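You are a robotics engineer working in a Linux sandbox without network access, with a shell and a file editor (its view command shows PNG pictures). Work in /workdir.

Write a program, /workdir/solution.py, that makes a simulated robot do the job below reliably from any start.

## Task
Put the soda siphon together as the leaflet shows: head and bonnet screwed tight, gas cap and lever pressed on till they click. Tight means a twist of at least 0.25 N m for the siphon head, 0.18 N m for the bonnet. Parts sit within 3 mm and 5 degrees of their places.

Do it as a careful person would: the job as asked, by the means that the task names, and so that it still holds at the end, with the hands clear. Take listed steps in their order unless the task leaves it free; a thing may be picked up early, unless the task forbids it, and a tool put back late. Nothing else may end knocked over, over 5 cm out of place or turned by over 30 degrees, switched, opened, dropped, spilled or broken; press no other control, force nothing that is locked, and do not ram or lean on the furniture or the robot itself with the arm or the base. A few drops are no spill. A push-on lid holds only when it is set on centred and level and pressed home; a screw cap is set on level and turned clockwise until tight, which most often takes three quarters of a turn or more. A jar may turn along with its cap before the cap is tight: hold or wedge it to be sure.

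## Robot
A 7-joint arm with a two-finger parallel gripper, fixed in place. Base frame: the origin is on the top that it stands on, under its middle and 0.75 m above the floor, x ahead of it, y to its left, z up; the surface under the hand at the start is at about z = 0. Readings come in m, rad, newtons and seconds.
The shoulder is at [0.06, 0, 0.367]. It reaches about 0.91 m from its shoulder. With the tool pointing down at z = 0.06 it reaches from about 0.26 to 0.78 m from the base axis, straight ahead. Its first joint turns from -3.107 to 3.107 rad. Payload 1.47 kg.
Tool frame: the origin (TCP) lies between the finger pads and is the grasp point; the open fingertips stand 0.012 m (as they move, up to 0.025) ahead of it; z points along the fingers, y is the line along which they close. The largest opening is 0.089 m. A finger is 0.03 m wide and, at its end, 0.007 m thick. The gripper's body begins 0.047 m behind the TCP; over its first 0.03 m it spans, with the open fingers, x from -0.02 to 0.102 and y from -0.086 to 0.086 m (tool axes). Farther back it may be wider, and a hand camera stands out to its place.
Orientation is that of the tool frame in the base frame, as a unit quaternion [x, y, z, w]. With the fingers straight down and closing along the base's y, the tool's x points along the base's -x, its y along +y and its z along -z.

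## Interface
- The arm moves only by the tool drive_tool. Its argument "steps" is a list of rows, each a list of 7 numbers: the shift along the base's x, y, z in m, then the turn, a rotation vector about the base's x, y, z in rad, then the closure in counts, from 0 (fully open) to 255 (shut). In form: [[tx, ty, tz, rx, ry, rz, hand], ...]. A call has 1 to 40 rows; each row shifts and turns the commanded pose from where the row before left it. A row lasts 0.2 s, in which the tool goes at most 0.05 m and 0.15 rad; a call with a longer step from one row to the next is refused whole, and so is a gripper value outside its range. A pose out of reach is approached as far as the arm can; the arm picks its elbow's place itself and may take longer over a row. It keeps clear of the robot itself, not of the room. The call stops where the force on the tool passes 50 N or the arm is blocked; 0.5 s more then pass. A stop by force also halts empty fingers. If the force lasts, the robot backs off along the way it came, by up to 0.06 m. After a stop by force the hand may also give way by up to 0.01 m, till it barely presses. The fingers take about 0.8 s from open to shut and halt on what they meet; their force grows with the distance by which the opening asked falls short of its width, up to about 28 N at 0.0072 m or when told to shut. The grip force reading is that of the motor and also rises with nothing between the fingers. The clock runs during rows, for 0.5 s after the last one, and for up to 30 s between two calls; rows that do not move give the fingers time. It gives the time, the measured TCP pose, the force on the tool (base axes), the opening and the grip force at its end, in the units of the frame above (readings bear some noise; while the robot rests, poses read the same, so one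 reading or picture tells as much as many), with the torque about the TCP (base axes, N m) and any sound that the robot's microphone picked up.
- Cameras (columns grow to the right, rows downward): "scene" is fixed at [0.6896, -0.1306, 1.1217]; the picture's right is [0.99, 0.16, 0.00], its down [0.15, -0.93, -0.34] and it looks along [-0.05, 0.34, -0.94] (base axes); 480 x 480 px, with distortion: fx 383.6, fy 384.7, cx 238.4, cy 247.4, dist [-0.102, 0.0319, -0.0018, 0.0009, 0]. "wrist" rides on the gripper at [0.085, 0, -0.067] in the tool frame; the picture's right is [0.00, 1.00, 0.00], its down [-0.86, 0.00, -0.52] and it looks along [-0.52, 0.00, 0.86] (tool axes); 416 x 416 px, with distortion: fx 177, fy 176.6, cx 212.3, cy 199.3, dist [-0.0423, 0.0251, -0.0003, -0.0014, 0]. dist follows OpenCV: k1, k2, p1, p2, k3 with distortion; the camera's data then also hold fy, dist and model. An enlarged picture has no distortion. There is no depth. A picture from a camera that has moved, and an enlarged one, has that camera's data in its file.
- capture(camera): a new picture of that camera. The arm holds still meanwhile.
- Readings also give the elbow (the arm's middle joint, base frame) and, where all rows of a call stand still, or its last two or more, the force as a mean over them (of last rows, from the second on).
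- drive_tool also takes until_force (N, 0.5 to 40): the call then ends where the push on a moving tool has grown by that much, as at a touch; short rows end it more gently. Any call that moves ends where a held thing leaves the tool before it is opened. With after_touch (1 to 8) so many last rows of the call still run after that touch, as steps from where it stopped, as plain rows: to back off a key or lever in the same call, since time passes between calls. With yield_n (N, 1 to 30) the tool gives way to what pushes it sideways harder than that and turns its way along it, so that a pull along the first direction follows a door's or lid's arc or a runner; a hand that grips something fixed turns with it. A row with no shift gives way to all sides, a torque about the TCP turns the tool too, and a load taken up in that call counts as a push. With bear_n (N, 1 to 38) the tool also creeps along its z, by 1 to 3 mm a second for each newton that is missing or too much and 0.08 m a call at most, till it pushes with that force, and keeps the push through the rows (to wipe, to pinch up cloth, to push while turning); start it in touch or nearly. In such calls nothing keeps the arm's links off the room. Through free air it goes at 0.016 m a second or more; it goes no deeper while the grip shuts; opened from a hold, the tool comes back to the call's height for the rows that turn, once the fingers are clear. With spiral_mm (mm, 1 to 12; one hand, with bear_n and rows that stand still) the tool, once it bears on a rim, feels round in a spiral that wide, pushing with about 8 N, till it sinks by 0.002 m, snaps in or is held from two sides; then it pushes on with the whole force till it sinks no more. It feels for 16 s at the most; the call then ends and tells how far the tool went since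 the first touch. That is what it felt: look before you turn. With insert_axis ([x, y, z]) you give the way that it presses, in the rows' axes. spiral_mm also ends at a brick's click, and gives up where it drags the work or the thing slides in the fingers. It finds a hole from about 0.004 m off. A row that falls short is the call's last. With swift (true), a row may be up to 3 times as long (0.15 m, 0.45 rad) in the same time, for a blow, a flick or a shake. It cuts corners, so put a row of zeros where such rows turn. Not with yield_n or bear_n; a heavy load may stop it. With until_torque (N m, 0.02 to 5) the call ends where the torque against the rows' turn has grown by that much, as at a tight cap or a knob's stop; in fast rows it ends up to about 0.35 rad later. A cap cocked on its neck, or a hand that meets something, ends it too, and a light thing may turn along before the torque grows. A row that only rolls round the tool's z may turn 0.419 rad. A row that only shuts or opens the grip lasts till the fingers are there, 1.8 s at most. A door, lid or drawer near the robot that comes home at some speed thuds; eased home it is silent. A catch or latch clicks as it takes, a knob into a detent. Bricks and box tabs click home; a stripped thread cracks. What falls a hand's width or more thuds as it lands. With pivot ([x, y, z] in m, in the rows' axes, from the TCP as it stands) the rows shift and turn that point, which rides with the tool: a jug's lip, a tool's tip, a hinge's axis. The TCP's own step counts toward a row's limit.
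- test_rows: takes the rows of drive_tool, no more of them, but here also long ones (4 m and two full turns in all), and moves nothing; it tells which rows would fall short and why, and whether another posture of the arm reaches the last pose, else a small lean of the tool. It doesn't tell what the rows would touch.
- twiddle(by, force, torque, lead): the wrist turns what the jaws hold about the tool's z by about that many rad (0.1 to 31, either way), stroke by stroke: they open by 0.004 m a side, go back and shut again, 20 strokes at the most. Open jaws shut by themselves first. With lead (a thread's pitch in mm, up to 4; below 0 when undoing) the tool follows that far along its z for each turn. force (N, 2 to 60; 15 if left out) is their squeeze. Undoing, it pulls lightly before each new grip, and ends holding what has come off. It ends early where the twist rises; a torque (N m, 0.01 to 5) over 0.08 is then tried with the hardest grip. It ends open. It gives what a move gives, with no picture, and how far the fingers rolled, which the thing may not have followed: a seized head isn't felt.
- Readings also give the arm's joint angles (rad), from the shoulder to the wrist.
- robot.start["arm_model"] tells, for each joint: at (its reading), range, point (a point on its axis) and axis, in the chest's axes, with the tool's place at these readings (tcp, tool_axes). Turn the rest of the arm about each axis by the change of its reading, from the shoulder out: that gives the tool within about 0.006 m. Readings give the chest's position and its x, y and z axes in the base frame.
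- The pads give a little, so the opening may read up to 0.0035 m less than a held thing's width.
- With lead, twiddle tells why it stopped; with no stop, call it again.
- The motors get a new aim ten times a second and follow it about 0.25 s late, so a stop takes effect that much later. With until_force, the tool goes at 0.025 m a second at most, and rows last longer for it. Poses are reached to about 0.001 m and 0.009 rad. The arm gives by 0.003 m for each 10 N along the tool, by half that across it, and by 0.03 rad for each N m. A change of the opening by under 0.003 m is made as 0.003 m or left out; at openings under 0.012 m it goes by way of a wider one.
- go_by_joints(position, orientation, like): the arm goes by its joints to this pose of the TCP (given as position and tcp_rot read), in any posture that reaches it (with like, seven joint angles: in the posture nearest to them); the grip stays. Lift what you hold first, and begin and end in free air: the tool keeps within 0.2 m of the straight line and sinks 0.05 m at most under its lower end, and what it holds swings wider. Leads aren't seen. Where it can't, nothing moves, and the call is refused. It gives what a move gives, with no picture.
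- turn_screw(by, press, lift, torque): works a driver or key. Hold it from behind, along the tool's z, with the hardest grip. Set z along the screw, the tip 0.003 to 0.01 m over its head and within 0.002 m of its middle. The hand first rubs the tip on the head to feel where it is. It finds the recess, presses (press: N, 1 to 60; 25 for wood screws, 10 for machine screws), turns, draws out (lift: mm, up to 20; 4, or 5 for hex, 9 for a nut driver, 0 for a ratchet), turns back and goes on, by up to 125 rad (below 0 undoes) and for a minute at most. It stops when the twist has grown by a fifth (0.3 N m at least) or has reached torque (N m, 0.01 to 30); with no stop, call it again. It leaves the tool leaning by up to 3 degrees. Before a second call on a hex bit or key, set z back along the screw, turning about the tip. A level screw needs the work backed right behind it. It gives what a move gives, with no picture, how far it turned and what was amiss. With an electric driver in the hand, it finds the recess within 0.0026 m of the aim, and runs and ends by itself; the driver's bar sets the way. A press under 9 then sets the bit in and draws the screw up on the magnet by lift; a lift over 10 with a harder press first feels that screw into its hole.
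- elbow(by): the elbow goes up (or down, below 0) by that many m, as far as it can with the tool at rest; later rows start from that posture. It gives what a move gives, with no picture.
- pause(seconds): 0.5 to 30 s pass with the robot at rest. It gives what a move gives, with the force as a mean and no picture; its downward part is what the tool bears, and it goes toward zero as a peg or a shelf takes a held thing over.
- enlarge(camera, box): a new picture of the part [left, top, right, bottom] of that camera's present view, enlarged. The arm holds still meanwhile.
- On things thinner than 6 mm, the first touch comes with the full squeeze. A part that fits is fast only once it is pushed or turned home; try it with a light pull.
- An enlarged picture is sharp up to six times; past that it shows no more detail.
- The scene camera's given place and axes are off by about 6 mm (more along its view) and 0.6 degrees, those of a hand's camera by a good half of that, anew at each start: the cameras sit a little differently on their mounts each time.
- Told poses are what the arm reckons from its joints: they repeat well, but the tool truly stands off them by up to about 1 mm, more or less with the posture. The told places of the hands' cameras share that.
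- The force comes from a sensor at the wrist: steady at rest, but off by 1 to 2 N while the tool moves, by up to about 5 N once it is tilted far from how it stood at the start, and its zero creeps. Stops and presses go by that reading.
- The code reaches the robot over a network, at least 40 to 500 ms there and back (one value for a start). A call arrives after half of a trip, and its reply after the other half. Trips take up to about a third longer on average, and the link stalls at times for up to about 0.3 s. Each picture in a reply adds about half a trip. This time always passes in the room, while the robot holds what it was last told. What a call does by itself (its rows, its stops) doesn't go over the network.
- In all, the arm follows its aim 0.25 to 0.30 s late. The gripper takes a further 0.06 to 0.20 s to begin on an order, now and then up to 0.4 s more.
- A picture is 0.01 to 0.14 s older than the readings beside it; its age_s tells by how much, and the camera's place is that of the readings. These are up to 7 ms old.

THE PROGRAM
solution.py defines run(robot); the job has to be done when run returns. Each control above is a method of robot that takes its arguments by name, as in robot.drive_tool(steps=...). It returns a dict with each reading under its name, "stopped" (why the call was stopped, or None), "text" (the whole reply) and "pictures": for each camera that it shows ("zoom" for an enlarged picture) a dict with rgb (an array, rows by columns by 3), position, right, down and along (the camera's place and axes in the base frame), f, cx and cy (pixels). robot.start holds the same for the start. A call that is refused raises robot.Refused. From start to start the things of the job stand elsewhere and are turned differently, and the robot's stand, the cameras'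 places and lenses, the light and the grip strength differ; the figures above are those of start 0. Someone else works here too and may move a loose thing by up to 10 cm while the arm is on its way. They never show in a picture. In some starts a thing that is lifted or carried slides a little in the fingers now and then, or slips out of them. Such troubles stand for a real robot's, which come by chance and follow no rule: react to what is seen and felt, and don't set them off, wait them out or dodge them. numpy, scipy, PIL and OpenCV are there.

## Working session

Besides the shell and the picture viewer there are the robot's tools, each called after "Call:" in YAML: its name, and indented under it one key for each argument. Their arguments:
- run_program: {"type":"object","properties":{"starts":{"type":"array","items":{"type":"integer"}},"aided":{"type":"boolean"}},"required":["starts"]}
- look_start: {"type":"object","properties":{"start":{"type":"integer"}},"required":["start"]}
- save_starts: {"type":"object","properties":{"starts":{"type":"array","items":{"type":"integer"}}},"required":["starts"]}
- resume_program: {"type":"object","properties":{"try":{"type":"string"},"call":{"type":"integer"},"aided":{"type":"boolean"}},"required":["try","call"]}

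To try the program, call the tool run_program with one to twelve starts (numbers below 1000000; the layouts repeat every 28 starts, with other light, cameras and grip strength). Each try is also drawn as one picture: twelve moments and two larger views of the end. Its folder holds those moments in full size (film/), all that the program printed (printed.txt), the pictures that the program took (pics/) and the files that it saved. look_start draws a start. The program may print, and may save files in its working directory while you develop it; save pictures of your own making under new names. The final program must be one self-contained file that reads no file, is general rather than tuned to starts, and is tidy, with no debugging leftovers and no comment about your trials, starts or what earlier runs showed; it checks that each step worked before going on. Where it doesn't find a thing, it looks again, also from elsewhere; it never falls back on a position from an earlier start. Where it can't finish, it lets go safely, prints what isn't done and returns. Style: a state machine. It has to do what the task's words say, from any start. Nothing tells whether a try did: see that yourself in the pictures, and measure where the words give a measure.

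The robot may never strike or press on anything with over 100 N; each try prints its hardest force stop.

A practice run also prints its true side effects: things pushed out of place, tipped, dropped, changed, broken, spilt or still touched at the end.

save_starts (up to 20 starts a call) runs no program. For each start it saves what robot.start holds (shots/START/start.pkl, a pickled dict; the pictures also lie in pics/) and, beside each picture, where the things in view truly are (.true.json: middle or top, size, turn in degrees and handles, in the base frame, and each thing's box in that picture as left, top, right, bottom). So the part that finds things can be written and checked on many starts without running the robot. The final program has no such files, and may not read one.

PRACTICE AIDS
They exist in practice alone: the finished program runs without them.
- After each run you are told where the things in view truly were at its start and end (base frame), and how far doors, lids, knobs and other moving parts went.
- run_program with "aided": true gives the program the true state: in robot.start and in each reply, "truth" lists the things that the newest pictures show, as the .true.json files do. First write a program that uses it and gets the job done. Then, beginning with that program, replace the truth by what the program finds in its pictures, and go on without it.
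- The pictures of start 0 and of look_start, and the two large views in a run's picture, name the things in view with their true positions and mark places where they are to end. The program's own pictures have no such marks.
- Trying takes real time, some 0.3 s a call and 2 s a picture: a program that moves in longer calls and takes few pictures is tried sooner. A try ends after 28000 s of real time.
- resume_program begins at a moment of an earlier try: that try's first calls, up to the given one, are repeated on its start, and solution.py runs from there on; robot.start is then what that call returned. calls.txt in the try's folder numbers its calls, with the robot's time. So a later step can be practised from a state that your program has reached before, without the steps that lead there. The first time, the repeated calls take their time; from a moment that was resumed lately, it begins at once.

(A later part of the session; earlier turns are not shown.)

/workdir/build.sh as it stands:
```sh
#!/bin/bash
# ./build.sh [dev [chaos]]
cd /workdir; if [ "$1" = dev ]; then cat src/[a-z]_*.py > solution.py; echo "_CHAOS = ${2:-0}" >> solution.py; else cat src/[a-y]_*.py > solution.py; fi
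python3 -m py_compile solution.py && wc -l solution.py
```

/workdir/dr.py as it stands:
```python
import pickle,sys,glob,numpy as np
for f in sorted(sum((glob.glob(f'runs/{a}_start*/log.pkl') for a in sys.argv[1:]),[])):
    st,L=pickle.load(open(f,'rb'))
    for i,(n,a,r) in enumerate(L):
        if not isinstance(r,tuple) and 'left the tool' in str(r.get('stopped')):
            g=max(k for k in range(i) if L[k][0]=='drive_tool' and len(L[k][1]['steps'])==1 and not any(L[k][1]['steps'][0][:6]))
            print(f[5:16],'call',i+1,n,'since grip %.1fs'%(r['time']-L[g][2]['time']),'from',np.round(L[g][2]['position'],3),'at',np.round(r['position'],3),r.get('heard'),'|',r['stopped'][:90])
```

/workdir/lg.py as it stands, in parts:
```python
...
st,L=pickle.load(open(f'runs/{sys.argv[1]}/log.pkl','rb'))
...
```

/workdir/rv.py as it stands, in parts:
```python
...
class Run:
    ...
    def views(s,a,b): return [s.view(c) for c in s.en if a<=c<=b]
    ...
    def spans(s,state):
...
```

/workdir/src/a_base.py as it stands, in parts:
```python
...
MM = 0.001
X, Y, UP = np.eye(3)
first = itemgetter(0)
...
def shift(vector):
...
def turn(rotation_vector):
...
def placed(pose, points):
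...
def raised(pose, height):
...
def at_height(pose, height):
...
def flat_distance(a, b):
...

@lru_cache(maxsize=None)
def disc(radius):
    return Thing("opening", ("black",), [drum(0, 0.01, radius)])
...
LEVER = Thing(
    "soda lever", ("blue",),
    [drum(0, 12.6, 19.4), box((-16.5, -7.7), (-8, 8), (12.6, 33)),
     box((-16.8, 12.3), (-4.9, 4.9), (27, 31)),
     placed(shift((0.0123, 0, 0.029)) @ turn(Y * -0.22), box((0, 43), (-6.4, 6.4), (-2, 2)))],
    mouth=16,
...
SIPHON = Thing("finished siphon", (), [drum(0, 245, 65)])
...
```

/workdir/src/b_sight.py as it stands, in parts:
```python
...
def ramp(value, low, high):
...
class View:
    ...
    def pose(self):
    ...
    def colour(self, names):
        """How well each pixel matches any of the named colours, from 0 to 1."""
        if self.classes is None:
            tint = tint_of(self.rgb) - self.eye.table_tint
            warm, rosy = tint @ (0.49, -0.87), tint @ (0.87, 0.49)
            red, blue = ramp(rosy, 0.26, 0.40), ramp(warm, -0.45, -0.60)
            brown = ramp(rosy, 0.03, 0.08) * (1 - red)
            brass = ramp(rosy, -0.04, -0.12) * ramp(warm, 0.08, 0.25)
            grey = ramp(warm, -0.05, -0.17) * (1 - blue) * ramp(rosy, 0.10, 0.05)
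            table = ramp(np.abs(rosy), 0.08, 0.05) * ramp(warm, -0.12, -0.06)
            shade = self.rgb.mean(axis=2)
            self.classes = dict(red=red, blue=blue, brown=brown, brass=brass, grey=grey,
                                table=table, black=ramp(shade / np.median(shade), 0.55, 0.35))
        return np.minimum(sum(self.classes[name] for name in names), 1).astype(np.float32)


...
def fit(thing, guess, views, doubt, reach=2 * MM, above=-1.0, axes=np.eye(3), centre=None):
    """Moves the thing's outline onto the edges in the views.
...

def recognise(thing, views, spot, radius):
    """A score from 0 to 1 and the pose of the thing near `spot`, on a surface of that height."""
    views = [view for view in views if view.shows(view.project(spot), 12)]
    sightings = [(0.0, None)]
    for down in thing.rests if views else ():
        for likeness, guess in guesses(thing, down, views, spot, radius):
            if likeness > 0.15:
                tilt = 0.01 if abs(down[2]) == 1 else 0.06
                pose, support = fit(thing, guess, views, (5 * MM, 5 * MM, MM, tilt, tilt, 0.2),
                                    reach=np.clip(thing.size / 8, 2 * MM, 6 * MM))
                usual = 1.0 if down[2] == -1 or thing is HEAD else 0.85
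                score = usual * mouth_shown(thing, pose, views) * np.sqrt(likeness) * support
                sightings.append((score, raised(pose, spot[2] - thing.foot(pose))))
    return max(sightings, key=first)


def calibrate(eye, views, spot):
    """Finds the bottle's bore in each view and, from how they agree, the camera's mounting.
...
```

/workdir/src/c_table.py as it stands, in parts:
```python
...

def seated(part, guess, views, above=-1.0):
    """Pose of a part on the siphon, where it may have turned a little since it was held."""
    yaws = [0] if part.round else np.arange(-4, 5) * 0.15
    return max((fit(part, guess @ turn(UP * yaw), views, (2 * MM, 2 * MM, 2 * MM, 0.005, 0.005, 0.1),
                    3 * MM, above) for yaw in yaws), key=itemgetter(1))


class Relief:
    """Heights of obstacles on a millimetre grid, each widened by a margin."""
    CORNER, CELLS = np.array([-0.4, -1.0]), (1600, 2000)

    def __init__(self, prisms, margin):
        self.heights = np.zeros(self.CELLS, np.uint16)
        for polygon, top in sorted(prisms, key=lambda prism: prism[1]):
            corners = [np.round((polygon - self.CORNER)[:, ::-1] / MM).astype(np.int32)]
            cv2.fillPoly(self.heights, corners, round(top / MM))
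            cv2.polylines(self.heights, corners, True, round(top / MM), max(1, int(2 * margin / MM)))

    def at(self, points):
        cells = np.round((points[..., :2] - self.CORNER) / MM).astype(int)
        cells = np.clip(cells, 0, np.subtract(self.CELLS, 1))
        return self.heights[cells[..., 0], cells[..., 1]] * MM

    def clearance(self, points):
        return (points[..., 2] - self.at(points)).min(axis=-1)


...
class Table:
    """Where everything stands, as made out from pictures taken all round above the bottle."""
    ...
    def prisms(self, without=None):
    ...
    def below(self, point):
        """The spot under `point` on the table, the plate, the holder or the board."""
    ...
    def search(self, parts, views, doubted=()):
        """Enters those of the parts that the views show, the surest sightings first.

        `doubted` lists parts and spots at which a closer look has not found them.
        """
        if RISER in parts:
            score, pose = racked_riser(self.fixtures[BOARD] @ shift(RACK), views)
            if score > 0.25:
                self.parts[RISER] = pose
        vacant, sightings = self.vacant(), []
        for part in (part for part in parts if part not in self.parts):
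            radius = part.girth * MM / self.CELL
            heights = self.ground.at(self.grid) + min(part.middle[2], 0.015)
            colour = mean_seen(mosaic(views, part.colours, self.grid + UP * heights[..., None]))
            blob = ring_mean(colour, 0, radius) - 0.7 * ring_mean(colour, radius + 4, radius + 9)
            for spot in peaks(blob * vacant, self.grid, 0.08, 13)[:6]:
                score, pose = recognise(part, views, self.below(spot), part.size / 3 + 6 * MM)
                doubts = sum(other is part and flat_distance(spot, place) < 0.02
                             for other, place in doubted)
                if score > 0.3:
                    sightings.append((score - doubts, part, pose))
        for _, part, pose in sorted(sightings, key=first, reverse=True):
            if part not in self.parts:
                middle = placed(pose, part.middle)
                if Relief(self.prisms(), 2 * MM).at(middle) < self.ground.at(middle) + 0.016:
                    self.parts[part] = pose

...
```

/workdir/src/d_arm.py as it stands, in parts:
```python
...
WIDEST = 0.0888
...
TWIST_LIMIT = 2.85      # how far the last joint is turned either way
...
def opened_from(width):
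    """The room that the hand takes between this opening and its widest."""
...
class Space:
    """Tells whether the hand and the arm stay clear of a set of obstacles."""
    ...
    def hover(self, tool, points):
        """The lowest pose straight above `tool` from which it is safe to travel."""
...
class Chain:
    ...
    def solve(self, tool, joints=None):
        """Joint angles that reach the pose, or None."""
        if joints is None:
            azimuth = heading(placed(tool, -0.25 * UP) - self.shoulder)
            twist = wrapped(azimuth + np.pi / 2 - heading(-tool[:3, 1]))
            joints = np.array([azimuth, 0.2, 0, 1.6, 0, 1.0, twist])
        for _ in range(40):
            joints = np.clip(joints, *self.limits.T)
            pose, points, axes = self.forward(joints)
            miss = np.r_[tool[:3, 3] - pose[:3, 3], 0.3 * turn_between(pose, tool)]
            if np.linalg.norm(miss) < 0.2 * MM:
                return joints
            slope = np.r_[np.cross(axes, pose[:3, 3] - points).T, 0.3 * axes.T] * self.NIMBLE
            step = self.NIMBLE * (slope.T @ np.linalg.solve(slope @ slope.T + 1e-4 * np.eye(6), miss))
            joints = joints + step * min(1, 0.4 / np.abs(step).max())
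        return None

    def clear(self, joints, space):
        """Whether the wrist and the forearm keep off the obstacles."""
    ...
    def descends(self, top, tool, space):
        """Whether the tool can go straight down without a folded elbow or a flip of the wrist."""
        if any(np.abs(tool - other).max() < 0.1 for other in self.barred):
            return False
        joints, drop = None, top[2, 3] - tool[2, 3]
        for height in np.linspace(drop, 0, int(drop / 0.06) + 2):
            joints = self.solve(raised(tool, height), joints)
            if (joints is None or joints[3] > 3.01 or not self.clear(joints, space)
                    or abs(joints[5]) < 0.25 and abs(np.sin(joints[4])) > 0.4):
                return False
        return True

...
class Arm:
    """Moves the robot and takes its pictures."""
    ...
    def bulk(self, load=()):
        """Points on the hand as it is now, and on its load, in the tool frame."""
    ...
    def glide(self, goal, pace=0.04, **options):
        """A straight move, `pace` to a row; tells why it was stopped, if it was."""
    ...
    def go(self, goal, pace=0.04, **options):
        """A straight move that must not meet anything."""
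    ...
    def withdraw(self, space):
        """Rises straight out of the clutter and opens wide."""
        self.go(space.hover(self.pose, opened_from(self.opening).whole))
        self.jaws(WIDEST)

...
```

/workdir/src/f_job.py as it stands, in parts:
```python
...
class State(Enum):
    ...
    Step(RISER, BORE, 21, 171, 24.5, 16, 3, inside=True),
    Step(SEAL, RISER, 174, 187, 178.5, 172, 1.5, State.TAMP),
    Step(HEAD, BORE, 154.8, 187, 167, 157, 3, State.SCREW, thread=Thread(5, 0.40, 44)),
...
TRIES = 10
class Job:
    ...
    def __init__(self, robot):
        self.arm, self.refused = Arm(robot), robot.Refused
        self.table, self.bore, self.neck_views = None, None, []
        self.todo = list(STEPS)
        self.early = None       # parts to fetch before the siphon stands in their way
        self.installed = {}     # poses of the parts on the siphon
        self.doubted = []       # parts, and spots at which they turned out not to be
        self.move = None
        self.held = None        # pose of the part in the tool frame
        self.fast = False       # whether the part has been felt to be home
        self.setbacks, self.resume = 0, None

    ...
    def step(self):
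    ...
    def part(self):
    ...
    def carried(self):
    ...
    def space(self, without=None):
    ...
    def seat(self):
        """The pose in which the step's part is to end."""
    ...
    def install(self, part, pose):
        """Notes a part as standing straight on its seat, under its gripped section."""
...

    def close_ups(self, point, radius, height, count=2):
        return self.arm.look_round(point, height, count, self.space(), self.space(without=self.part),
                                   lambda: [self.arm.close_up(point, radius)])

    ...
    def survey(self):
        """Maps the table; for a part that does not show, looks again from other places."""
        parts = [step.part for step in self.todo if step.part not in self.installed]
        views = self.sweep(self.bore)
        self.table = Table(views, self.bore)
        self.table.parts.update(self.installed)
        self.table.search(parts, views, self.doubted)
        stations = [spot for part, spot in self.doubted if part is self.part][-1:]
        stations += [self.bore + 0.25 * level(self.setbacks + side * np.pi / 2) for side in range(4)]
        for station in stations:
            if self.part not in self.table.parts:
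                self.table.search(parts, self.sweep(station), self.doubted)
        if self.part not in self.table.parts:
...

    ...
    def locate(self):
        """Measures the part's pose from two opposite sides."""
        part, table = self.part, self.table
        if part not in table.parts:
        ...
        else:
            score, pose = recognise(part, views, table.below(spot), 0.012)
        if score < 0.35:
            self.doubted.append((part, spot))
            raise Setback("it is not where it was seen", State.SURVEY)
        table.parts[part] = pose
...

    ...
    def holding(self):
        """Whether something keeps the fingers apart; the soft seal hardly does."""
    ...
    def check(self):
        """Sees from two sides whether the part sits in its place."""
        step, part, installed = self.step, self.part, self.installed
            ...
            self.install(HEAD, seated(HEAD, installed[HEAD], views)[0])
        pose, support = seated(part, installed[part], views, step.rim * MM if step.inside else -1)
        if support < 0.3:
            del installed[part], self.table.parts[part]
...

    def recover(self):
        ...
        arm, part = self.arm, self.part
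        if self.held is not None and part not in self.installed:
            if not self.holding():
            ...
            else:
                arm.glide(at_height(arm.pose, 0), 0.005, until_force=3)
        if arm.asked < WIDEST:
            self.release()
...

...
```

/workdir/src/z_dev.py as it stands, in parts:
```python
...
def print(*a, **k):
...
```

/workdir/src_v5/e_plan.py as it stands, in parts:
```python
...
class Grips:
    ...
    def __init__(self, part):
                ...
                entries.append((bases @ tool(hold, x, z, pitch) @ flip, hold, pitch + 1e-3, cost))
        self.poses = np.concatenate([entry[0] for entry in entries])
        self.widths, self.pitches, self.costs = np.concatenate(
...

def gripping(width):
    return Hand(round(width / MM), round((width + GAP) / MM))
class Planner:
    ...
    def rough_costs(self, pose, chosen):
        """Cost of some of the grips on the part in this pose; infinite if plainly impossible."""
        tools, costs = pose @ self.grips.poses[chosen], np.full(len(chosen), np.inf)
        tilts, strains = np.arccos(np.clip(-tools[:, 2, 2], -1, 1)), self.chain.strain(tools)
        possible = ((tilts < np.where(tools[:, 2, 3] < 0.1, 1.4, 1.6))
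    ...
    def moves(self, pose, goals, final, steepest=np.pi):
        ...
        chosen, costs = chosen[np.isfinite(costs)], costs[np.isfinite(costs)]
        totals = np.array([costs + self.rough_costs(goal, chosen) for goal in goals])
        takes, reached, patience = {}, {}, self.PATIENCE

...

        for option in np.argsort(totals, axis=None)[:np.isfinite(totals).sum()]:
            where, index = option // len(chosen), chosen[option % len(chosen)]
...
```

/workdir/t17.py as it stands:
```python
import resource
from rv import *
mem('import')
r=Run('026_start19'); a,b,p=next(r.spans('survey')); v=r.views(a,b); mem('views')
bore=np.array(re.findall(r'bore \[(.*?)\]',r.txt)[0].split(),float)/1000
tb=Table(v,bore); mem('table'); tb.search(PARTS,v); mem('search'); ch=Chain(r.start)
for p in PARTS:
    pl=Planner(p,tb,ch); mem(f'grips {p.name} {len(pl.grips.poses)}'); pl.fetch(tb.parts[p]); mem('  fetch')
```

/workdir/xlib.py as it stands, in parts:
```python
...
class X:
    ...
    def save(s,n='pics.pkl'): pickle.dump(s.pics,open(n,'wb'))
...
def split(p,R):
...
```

```bash
cd /workdir && cat > t20.py <<'EOF'
from rv import *
r=Run('026_start12'); a,b,p=next(r.spans('survey')); v=r.views(a,b)
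bore=np.array(re.findall(r'bore \[(.*?)\]',r.txt)[0].split(),float)/1000
tb=Table(v,bore); tb.search([LEVER],v); tb.parts[SIPHON]=at_height(shift(bore),0)
class R: start=r.start
arm=Arm(R); arm.state=r.L[372][2]; sp=Space(tb.prisms()); ch=arm.chain
np.set_printoptions(precision=2)
print(arm.pose[:3,3],arm.joints, ch.clear(arm.joints,sp))
for lift in np.arange(0,.4,.04):
    q=ch.solve(raised(sp.hover(arm.pose,arm.bulk()),lift),arm.joints); print(round(lift,2),q,None if q is None else ch.clear(q,sp))
h=sp.way.heights[::2,::2]; im=np.dstack([np.clip(h,0,255).astype(np.uint8)]*3); u=((arm.pose[:2,3]-Relief.CORNER)/.002).astype(int); cv2.circle(im,(int(u[1]),int(u[0])),4,(255,0,0),-1)
Image.fromarray(im[100:700,100:800][::-1,::-1]).save('v/a.png')
EOF
python3 t20.py; python3 lg.py 026_start12 361 373 q
```

```text
[ 0.15 -0.3   0.23] [-1.55 -0.4   0.28  2.73  0.15  0.8  -3.03] True
0.0 None None
0.04 None None
0.08 None None
0.12 None None
0.16 None None
0.2 None None
0.24 None None
0.28 None None
0.32 None None
0.36 None None
361 enlarge
362 t868.9 drive 1x [ 0.   0.  36.1] r[0. 0. 0.] h0  -> [ 150.1 -303.5  313.8] z [  -0.4   -0.6 -100. ] F [-0.1  0.1 -0.2] op 88.9 g 0.2   q [-1.25, -0.52, -0.02, 2.57, -0.02, 1.09, -2.15]
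363 t870.9 go_by  -> [ 148.9 -299.7  224.8] z [  -0.1    0.1 -100. ] F [-0.2  0.1  0. ] op 88.9 g 0.0   q [-1.22, -0.38, -0.07, 2.74, -0.04, 0.79, -2.89]
364 enlarge
365 t873.6 drive 1x [0. 0. 0.] r[0. 0. 0.] h172  -> [ 148.9 -299.5  224.9] z [  -0.1    0.1 -100. ] F [-0.3  0.2  0.1] op 29.7 g 0.1   q [-1.22, -0.38, -0.06, 2.74, -0.04, 0.79, -2.88]
366 t882.6 drive 40x [  -0.2    0.3 -197.6] r[-0.1 -0.   0. ] h172 until_force=5 -> [ 148.5 -299.6   29.5] z [  -0.     0.3 -100. ] F [-0.1  0.1  0. ] op 29.7 g 0.0   q [-1.36, 0.39, 0.01, 2.75, -0.3, 0.01, -2.69]
367 t883.8 drive 1x [ 0.2  0.3 -1.5] r[0. 0. 0.] h172  -> [ 148.6 -299.6   28.2] z [   0.1    0.1 -100. ] F [ 0.1  0.3 -0.1] op 29.7 g 0.0   q [-1.36, 0.39, 0.0, 2.74, -0.3, 0.0, -2.69]
368 t884.9 drive 1x [ 0.1  0.3 -0.6] r[0. 0. 0.] h172  -> [ 149.5 -299.    27.1] z [   0.1    0.1 -100. ] F [-0.1  0.1  0.2] op 29.7 g 0.1   q [-1.35, 0.4, 0.0, 2.74, -0.3, -0.0, -2.69]
369 t886.1 drive 1x [-0.5 -0.2  0.1] r[0. 0. 0.] h172  -> [ 148.5 -299.6   27.3] z [   0.1    0.1 -100. ] F [0.  0.  0.1] op 29.7 g 0.0   q [-1.36, 0.4, 0.0, 2.74, -0.3, 0.0, -2.69]
370 t887.4 drive 2x [0. 0. 0.] r[0. 0. 0.] h172  -> [ 148.7 -299.6   27.2] z [   0.1    0.1 -100. ] F [-0.1 -0.1 -0.1] op 29.7 g 0.1   q [-1.36, 0.4, 0.0, 2.74, -0.3, 0.0, -2.69]
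371 t889.6 drive 1x [0. 0. 0.] r[0. 0. 0.] h226  -> [ 148.7 -299.6   27.2] z [   0.1    0.1 -100. ] F [-0.2  0.   0.2] op 17.6 g 24.3   q [-1.36, 0.4, 0.0, 2.74, -0.3, 0.0, -2.69]
372 t892.6 drive 10x [  0.    0.  197.9] r[0. 0. 0.] h226  -> [ 148.8 -298.7  225.7] z [  -0.     0.3 -100. ] F [-0.1  0.1  0.1] op 17.6 g 25.0   q [-1.55, -0.4, 0.28, 2.74, 0.15, 0.8, -3.03]
373 t893.9 drive 1x [0. 0. 0.] r[0. 0. 0.] h226  -> [ 148.8 -298.9  225.3] z [  -0.     0.3 -100. ] F [-0.1  0.   0.2] op 17.6 g 24.3   q [-1.55, -0.4, 0.28, 2.74, 0.15, 0.8, -3.03]
```

```bash
cd /workdir && python3 dr.py 026; awk '/locate valve pin/{p=1} /locate riser/{p=0} p' runs/026_start14/dev.txt | cut -c1-170 | head -60; python3 sl.py 026
```

```text
026_start0/ call 458 drive_tool since grip 25.2s from [0.562 0.292 0.235] at [0.562 0.29  0.221] None | stopped in row 4: the held thing left the tool; the commanded pose is now the measured one
026_start11 call 78 drive_tool since grip 38.1s from [0.676 0.332 0.201] at [0.527 0.182 0.216] None | stopped in row 32: the held thing left the tool; the commanded pose is now the measured on
026_start14 call 70 go_by_joints since grip 4.8s from [ 0.578 -0.302  0.027] at [ 0.572 -0.154  0.054] None | the held thing left the tool; the commanded pose is now the measured one
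026_start14 call 102 go_by_joints since grip 6.1s from [ 0.55  -0.217  0.027] at [ 0.583 -0.1    0.055] None | the held thing left the tool; the commanded pose is now the measured one
026_start14 call 135 go_by_joints since grip 3.7s from [ 0.547 -0.039  0.03 ] at [ 0.556 -0.112  0.094] None | the held thing left the tool; the commanded pose is now the measured one
026_start14 call 261 go_by_joints since grip 14.3s from [ 0.347 -0.357  0.039] at [ 0.465 -0.061  0.103] None | the held thing left the tool; the commanded pose is now the measured one
026_start14 call 544 drive_tool since grip 24.2s from [ 0.436 -0.258  0.236] at [ 0.436 -0.258  0.221] None | stopped in row 4: the held thing left the tool; the commanded pose is now the measured one
026_start15 call 98 drive_tool since grip 6.4s from [ 0.387 -0.133  0.06 ] at [ 0.387 -0.133  0.028] None | stopped in row 1: the held thing left the tool; the commanded pose is now the measured one
026_start15 call 393 drive_tool since grip 19.1s from [ 0.5   -0.083  0.236] at [ 0.498 -0.084  0.222] None | stopped in row 4: the held thing left the tool; the commanded pose is now the measured one
026_start16 call 426 drive_tool since grip 25.7s from [0.463 0.241 0.236] at [0.462 0.239 0.222] None | stopped in row 4: the held thing left the tool; the commanded pose is now the measured one
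026_start17 call 96 drive_tool since grip 1.3s from [0.237 0.25  0.027] at [0.236 0.25  0.037] None | stopped in row 1: the held thing left the tool; the commanded pose is now the measured one
026_start17 call 467 drive_tool since grip 4.8s from [0.348 0.243 0.236] at [0.348 0.243 0.222] None | stopped in row 2: the held thing left the tool; the commanded pose is now the measured one
026_start17 call 476 drive_tool since grip 19.5s from [0.348 0.243 0.236] at [0.347 0.242 0.221] None | stopped in row 4: the held thing left the tool; the commanded pose is now the measured one
026_start17 call 498 drive_tool since grip 2.3s from [0.264 0.115 0.04 ] at [0.264 0.115 0.076] None | stopped in row 1: the held thing left the tool; the commanded pose is now the measured one
026_start19 call 464 drive_tool since grip 17.2s from [0.562 0.244 0.235] at [0.562 0.244 0.221] None | stopped in row 4: the held thing left the tool; the commanded pose is now the measured one
026_start2/ call 564 drive_tool since grip 17.5s from [0.422 0.106 0.236] at [0.42  0.106 0.221] None | stopped in row 4: the held thing left the tool; the commanded pose is now the measured one
026_start2/ call 565 drive_tool since grip 18.7s from [0.422 0.106 0.236] at [0.421 0.106 0.222] None | stopped in row 3: the held thing left the tool; the commanded pose is now the measured one
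026_start5/ call 466 drive_tool since grip 26.8s from [0.565 0.207 0.236] at [0.563 0.205 0.223] None | stopped in row 4: the held thing left the tool; the commanded pose is now the measured one
[56 t=72] locate valve pin
    located sup 0.53  err [ 0.4 -0.7  0.2] lean 88.4/90
[60 t=111] plan valve pin
    tilt 2>0 width 6.8 final False goal [475.3 -29.2   8. ]
[60 t=111] pick valve pin
    pre-grasp sup 0.95 moved [-0.5  0.5 -0. ] err [-0.1 -0.2  0.2] lean 88.4/90
    grip 6.7 27.6 F [-0.1 -0.1  0.2]
[68 t=137] set_down valve pin
valve pin, SET_DOWN: a move was cut short (the held thing left the tool; the commanded pose is now the measured one)
[70 t=142] recover valve pin
[73 t=146] survey valve pin
    riser tube [ 714.5 -373.6] e1 | neck seal [ 406.  -143.7] e1 | siphon head [ 313.7 -342.9] e1 | valve spring [ 483.5 -167.6] e1 | valve pin [ 543.4 -224.4] e1 | bonne
[90 t=165] locate valve pin
    located sup 0.63  err [ 0.6 -0.   0.2] lean 88.3/90
[94 t=201] plan valve pin
    tilt 2>0 width 16.0 final False goal [574.1 -93.7   8. ]
[94 t=201] pick valve pin
    pre-grasp sup 0.87 moved [-0.3 -0.2 -0. ] err [ 0.3 -0.3  0.2] lean 88.4/90
    grip 15.5 19.9 F [-0.1  0.   0. ]
[100 t=212] set_down valve pin
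valve pin, SET_DOWN: a move was cut short (the held thing left the tool; the commanded pose is now the measured one)
[102 t=218] recover valve pin
[105 t=223] survey valve pin
    riser tube [ 714.  -373.4] e1 | neck seal [ 406.4 -143.9] e2 | siphon head [ 313.9 -342.8] e1 | valve spring [ 483.8 -167.8] e1 | valve pin [534.5 -56.5] e1 | bonnet 
[122 t=243] locate valve pin
    located sup 0.62  err [0.2 0.4 0. ] lean 90.5/90
[127 t=285] plan valve pin
    tilt 1>0 width 6.8 final False goal [ 398.5 -457.7    8. ]
[127 t=285] pick valve pin
    pre-grasp sup 0.94 moved [ 0.1  0.3 -0. ] err [ 0.3  0.7 -0. ] lean 90.5/90
    grip 6.7 28.3 F [ 0.2 -0.2  0.2]
[133 t=298] set_down valve pin
valve pin, SET_DOWN: a move was cut short (the held thing left the tool; the commanded pose is now the measured one)
[135 t=302] recover valve pin
[138 t=307] survey valve pin
    riser tube [ 714.4 -373.7] e1 | neck seal [ 406.3 -143.7] e1 | siphon head [ 313.7 -343. ] e1 | valve spring [ 483.6 -167.5] e1 | valve pin [597.1 -90.6] e1 | bonnet 
[155 t=327] locate valve pin
    located sup 0.61  err [ 0.  -0.3  0.2] lean 88.3/90
[159 t=366] plan valve pin
    tilt 2>0 width 6.8 final False goal [ 359.3 -447.2    8. ]
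[159 t=366] pick valve pin
    pre-grasp sup 0.95 moved [-0.   0.3 -0. ] err [ 0.  -0.1  0.2] lean 88.3/90
    grip 6.7 27.9 F [0.2 0.1 0. ]
[165 t=381] set_down valve pin
    held sups [0.54, 0.53, 0.28, 0.27] open 6.7 moved [ 0.2 -0.1 -0.7] before: err [-0.8  0.5  0.2] lean 90.4/92 after: err [-0.6  0.3 -0.6] lean 90.3/92
    touch True part z 7.2 tool [ 400.9 -447.3   27.2] F [0.2 0.  0.3]
[385 t=862] locate valve pin
    located sup 0.65  err [0.9 0.1 0. ] lean 89.8/90
[390 t=873] plan valve pin
    tilt 0>90 width 6.8 final True goal [ 450.9 -294.7  199. ]
[390 t=873] pick valve pin
    pre-grasp sup 0.90 moved [ 0.7  0.1 -0. ] err [ 1.7  0.2 -0. ] lean 89.9/90
    grip 6.7 27.7 F [ 0.   0.1 -0.2]
[400 t=901] place valve pin
    held sups [0.73, 0.69, 0.38, 0.37] open 6.7 moved [-0.2  0.  -0.2] before: err [ 0.2 -0.8  1.5] lean 0.2/4 after: err [ 0.  -0.7  1.3] lean 0.2/4
    touch True part z 199.8 tool [ 454.7 -273.5  241.7] F [ 0.1 -0.1  1. ]
[412 t=922] let_go valve pin
[415 t=927] check valve pin
    check siphon head sup 0.77 moved [-0.2 -0.2  1.2] yaw -0.1 err [ 0.5 -1.4  1. ] lean 0.1/0 yaw -0.4
    check valve pin sup 0.96 moved [0.1 0.  0.1] yaw -0.0 err [ 0.1 -0.6  0.1] lean 0.0/0
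026_start0/ [205 t=359] set_down siphon head sups [0.56, 0.32, 0.34, 0.36] open 22.1 moved [-1.3  0.8  0.7] before: err [ 0.5 -2.3  1.2] lean 0.3/2 yaw 1.7 after: err [-0.8 -1.5  2. ] lean 0.4/2 yaw 0.8
026_start11 DROP [65 t=120] place riser tube
026_start12 [147 t=325] set_down siphon head sups [0.56, 0.55, 0.43, 0.32] open 22.0 moved [-0.1  0.1 -1.7] before: err [-0.9  1.5  2.4] lean 0.2/2 yaw -1.0 after: err [-1.   1.6  0.7] lean 0.2/2 yaw -1.2
026_start14 DROP [68 t=137] set_down valve pin
026_start14 DROP [100 t=212] set_down valve pin
026_start14 DROP [133 t=298] set_down valve pin
026_start14 [165 t=381] set_down valve pin sups [0.54, 0.53, 0.28, 0.27] open 6.7 moved [ 0.2 -0.1 -0.7] before: err [-0.8  0.5  0.2] lean 90.4/92 after: err [-0.6  0.3 -0.6] lean 90.3/92
026_start14 DROP [253 t=566] set_down siphon head
026_start14 [400 t=901] place valve pin sups [0.73, 0.69, 0.38, 0.37] open 6.7 moved [-0.2  0.  -0.2] before: err [ 0.2 -0.8  1.5] lean 0.2/4 after: err [ 0.  -0.7  1.3] lean 0.2/4
026_start15 [277 t=551] place bonnet sups [0.89, 0.35, 0.3, 0.33] open 30.4 moved [ 0.5 -0.4  2.3] before: err [ 0.4  0.8 -3.2] lean 0.2/1 after: err [ 0.9  0.4 -0.9] lean 0.1/1
026_start15 [359 t=760] place gas cap sups [0.81, 0.86, 0.33, 0.32] open 17.5 moved [-0.2  0.4 -0. ] before: err [-0.1  0.3 -1.8] lean 0.2/3 after: err [-0.3  0.7 -1.8] lean 0.1/3
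026_start16 [129 t=303] set_down siphon head sups [0.51, 0.4, 0.31, 0.28] open 21.3 moved [-0.1 -0.2  0.3] before: err [ 1.4  0.6 -1.1] lean 0.1/2 yaw 1.4 after: err [ 1.3  0.4 -0.9] lean 0.1/2 yaw 0.3
026_start17 DROP [95 t=205] place neck seal
026_start17 [187 t=399] set_down siphon head sups [0.67, 0.43, 0.28, 0.29] open 20.8 moved [-0.2 -0.3  1.4] before: err [ 2.5  1.  -0.6] lean 0.4/1 yaw 3.1 after: err [2.3 0.7 0.7] lean 0.3/1 yaw -0.0
026_start17 [450 t=1005] place gas cap sups [0.94, 0.33, 0.31, 0.35] open 18.0 moved [ 0.5 -0.2  2.8] before: err [ 0.4 -1.  -2.7] lean 0.2/0 after: err [ 0.9 -1.2  0.1] lean 0.1/0
026_start17 DROP [496 t=1088] set_down soda lever
026_start17 [530 t=1146] set_down soda lever sups [0.6, 0.47, 0.33, 0.27] open 16.8 moved [-0.4  0.2 -0.6] before: err [ 1.7 -0.7  2.5] lean 0.3/4 yaw 0.2 after: err [ 1.3 -0.5  1.9] lean 0.3/4 yaw 0.2
026_start17 [552 t=1187] place soda lever sups [0.78, 0.44, 0.41, 0.34] open 16.8 moved [ 0.  -0.1  1.7] before: err [ 0.8 -0.8  0.7] lean 0.1/0 yaw -0.2 after: err [ 0.8 -0.9  2.4] lean 0.1/0 yaw 0.5
026_start2/ [180 t=330] set_down neck seal sups [0.75, 0.43, 0.37, 0.35] open 25.9 moved [ 0.  -0.4  1.1] before: err [-0.4 -0.1 -2.1] lean 0.1/13 after: err [-0.4 -0.5 -1. ] lean 0.1/13
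101
```

```bash
cd /workdir && cat > ed.py <<'EOF'
A='src/a_base.py'; B='src/b_sight.py'; C='src/c_table.py'; D='src/d_arm.py'; E='src/e_plan.py'; F='src/f_job.py'; Z='src/z_dev.py'
def sub(f, a, b):
    s=open(f).read(); assert s.count(a)==1, (f,s.count(a),a); open(f,'w').write(s.replace(a,b))
def between(f, a, b, new):
    s=open(f).read(); i=s.index(a); j=s.index(b,i); open(f,'w').write(s[:i]+new+s[j:])
EOF
python3 - <<'EOF'
from ed import *
# memory
sub(B,'''            self.classes = dict(red=red, blue=blue, brown=brown, brass=brass, grey=grey,
                                table=table, black=ramp(shade / np.median(shade), 0.55, 0.35))
        return np.minimum(sum(self.classes[name] for name in names), 1).astype(np.float32)
''','''            classes = dict(red=red, blue=blue, brown=brown, brass=brass, grey=grey, table=table,
                           black=ramp(shade / np.median(shade), 0.55, 0.35))
            self.classes = {name: (255 * share).astype(np.uint8) for name, share in classes.items()}
        return np.minimum(sum(self.classes[name] / np.float32(255) for name in names), 1)
''')
sub(E,'''@lru_cache(maxsize=None)
class Grips:''','''@lru_cache(maxsize=1)
class Grips:''')
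between(E,'''        self.poses = np.concatenate([entry[0] for entry in entries])''','''def gripping(width):''','''        poses, holds, pitches, costs = zip(*entries)
        widths, counts = [2 * hold.radius * MM for hold in holds], list(map(len, poses))
        self.poses = np.concatenate(poses)
        self.widths, self.pitches, self.costs = np.repeat([widths, pitches, costs], counts, axis=1)


''')
sub(E,'''        tools, costs = pose @ self.grips.poses[chosen], np.full(len(chosen), np.inf)
''','''        if len(chosen) > 10000:
            return np.concatenate([self.rough_costs(pose, half) for half in np.array_split(chosen, 2)])
        tools, costs = pose @ self.grips.poses[chosen], np.full(len(chosen), np.inf)
''')
sub(E,'''        totals = np.array([costs + self.rough_costs(goal, chosen) for goal in goals])
''','''        totals = np.array([np.float32(costs + self.rough_costs(goal, chosen)) for goal in goals])
        options = np.flatnonzero(np.isfinite(totals))
''')
sub(E,'for option in np.argsort(totals, axis=None)[:np.isfinite(totals).sum()]:','for option in options[np.argsort(totals.flat[options])]:')
# three views
sub(F,'def close_ups(self, point, radius, height, count=2):','def close_ups(self, point, radius, height, count=3):')
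sub(F,'"""Measures the part\'s pose from two opposite sides."""','"""Measures the part\'s pose from three sides."""')
sub(F,'"""Sees from two sides whether','"""Sees from three sides whether')
# head
between(C,'def seated(','class Relief','''def seated(part, guess, views, above=-1.0, play=0.0):
    """Pose of a part on the siphon, which may have turned by `play` since it was held."""
    doubt = (2 * MM, 2 * MM, 2 * MM, 0.005, 0.005, 0.1 if play else 0.03)
    return max((fit(part, guess @ turn(UP * yaw), views, doubt, 3 * MM, above)
                for yaw in np.arange(-play, play + 0.01, 0.15)), key=itemgetter(1))


''')
sub(F,'''        pose, support = seated(part, installed[part], views, step.rim * MM if step.inside else -1)
''','''        pose, support = seated(part, installed[part], views, step.rim * MM if step.inside else -1,
                               0 if part.round else 0.6)
''')
sub(F,'178.5, 172, 1.5,','178.5, 172, 2.5,')
# joint limits
sub(D,'''            joints = np.clip(joints, *self.limits.T)
            pose,''','''            nimble = self.NIMBLE * (joints == np.clip(joints, *self.limits.T))
            joints = np.clip(joints, *self.limits.T)
            pose,''')
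sub(D,'0.3 * axes.T] * self.NIMBLE','0.3 * axes.T] * nimble')
sub(D,'step = self.NIMBLE * (slope.T','step = nimble * (slope.T')
sub(D,'''            if (joints is None or joints[3] > 3.01 or not self.clear(joints, space)
''','''            if (joints is None or joints[3] > 3.01 or abs(joints[6]) > TWIST_LIMIT
                    or not self.clear(joints, space)
''')
sub(D,'''        self.go(space.hover(self.pose, opened_from(self.opening).whole))
''','''        above = space.hover(self.pose, opened_from(self.opening).whole)
        if self.glide(above):
            self.go(above)
''')
# doubts
sub(B,'''def recognise(thing, views, spot, radius):
    """A score from 0 to 1 and the pose of the thing near `spot`, on a surface of that height."""
''','''def trust(thing, pose, doubted):
    """Falls from 1 with each of the doubted (thing, pose) pairs that this pose is like."""
    return 0.7 ** sum(other is thing and other_pose[:3, 2] @ pose[:3, 2] > 0.7
                      and np.linalg.norm(placed(other_pose - pose, thing.middle)) < 0.015
                      for other, other_pose in doubted)


def recognise(thing, views, spot, radius, doubted=()):
    """A score from 0 to 1 and the pose of the thing near `spot`, on a surface of that height."""
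''')
sub(B,'sightings = [(0.0, None)]','sightings = [(0.0, np.eye(4))]')
sub(B,'''    return max(sightings, key=first)


def calibrate''','''    return max(sightings, key=lambda seen: seen[0] * trust(thing, seen[1], doubted))


def calibrate''')
sub(C,'''        """Enters those of the parts that the views show, the surest sightings first.

        `doubted` lists parts and spots at which a closer look has not found them.
        """''','''        """Enters those of the parts that the views show, the surest sightings first."""''')
between(C,'''                score, pose = recognise(part, views, self.below(spot)''','''        for _, part, pose in sorted(sightings''','''                score, pose = recognise(part, views, self.below(spot), part.size / 3 + 6 * MM, doubted)
                if score > 0.3:
                    sightings.append((score * trust(part, pose, doubted), part, pose))
''')
sub(F,'self.doubted = []       # parts, and spots at which they turned out not to be','self.doubted = []       # parts, and poses of theirs that have led to a setback')
sub(F,'stations = [spot for part, spot in self.doubted if part is self.part][-1:]','stations = [pose[:3, 3] for part, pose in self.doubted if part is self.part][-1:]')
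sub(F,'table.below(spot), 0.012)','table.below(spot), 0.012, self.doubted)')
sub(F,'''            self.doubted.append((part, spot))
''','')
between(F,'''        if self.held is not None and part not in self.installed:''','''        if arm.asked < WIDEST:''','''        loose = self.table is not None and part in self.table.parts and part not in self.installed
        if loose and self.held is not None and not self.holding():
            self.resume = State.SURVEY
            if self.move.final and flat_distance(self.carried[:3, 3], self.seat()[:3, 3]) < 0.01:
                self.install(part, self.carried)
                self.fast, self.resume = self.step.finish is State.LET_GO, State.CHECK
        elif loose and self.held is not None:
            if self.setbacks < TRIES + 2:
                self.move.goal = self.table.parts[part]
                self.doubted.append((part, self.move.goal))
                return State.SET_DOWN
            arm.glide(at_height(arm.pose, 0), 0.005, until_force=3)
        elif loose:
            self.doubted.append((part, self.table.parts[part]))
''')
EOF
python3 t17.py | tail -8; python3 t20.py
```

```text
grips valve pin 94452 288 289 23.9
  fetch 288 289 29.2
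grips bonnet 74820 288 289 29.5
  fetch 288 289 30.6
grips gas cap 53124 288 289 30.9
  fetch 288 289 31.2
grips soda lever 53746 288 289 31.8
  fetch 288 289 32.3
[ 0.15 -0.3   0.23] [-1.55 -0.4   0.28  2.73  0.15  0.8  -3.03] True
0.0 [-1.43 -0.39  0.15  2.74  0.08  0.8  -2.97] True
0.04 [-1.42 -0.47  0.13  2.67  0.08  0.94 -2.97] True
0.08 [-1.42 -0.53  0.12  2.59  0.07  1.08 -2.97] True
0.12 [-1.42 -0.56  0.12  2.5   0.07  1.21 -2.97] True
0.16 [-1.42 -0.58  0.11  2.39  0.06  1.33 -2.97] True
0.2 [-1.43 -0.57  0.11  2.27  0.06  1.44 -2.97] True
0.24 [-1.43 -0.55  0.11  2.15  0.06  1.55 -2.97] True
0.28 [-1.44 -0.52  0.11  2.01  0.05  1.66 -2.97] True
0.32 [-1.45 -0.47  0.11  1.85  0.05  1.76 -2.97] True
0.36 [-1.47 -0.41  0.13  1.68  0.05  1.88 -2.97] True
```

```bash
cd /workdir && ./build.sh dev 1.0
```

```text
1776 solution.py
```

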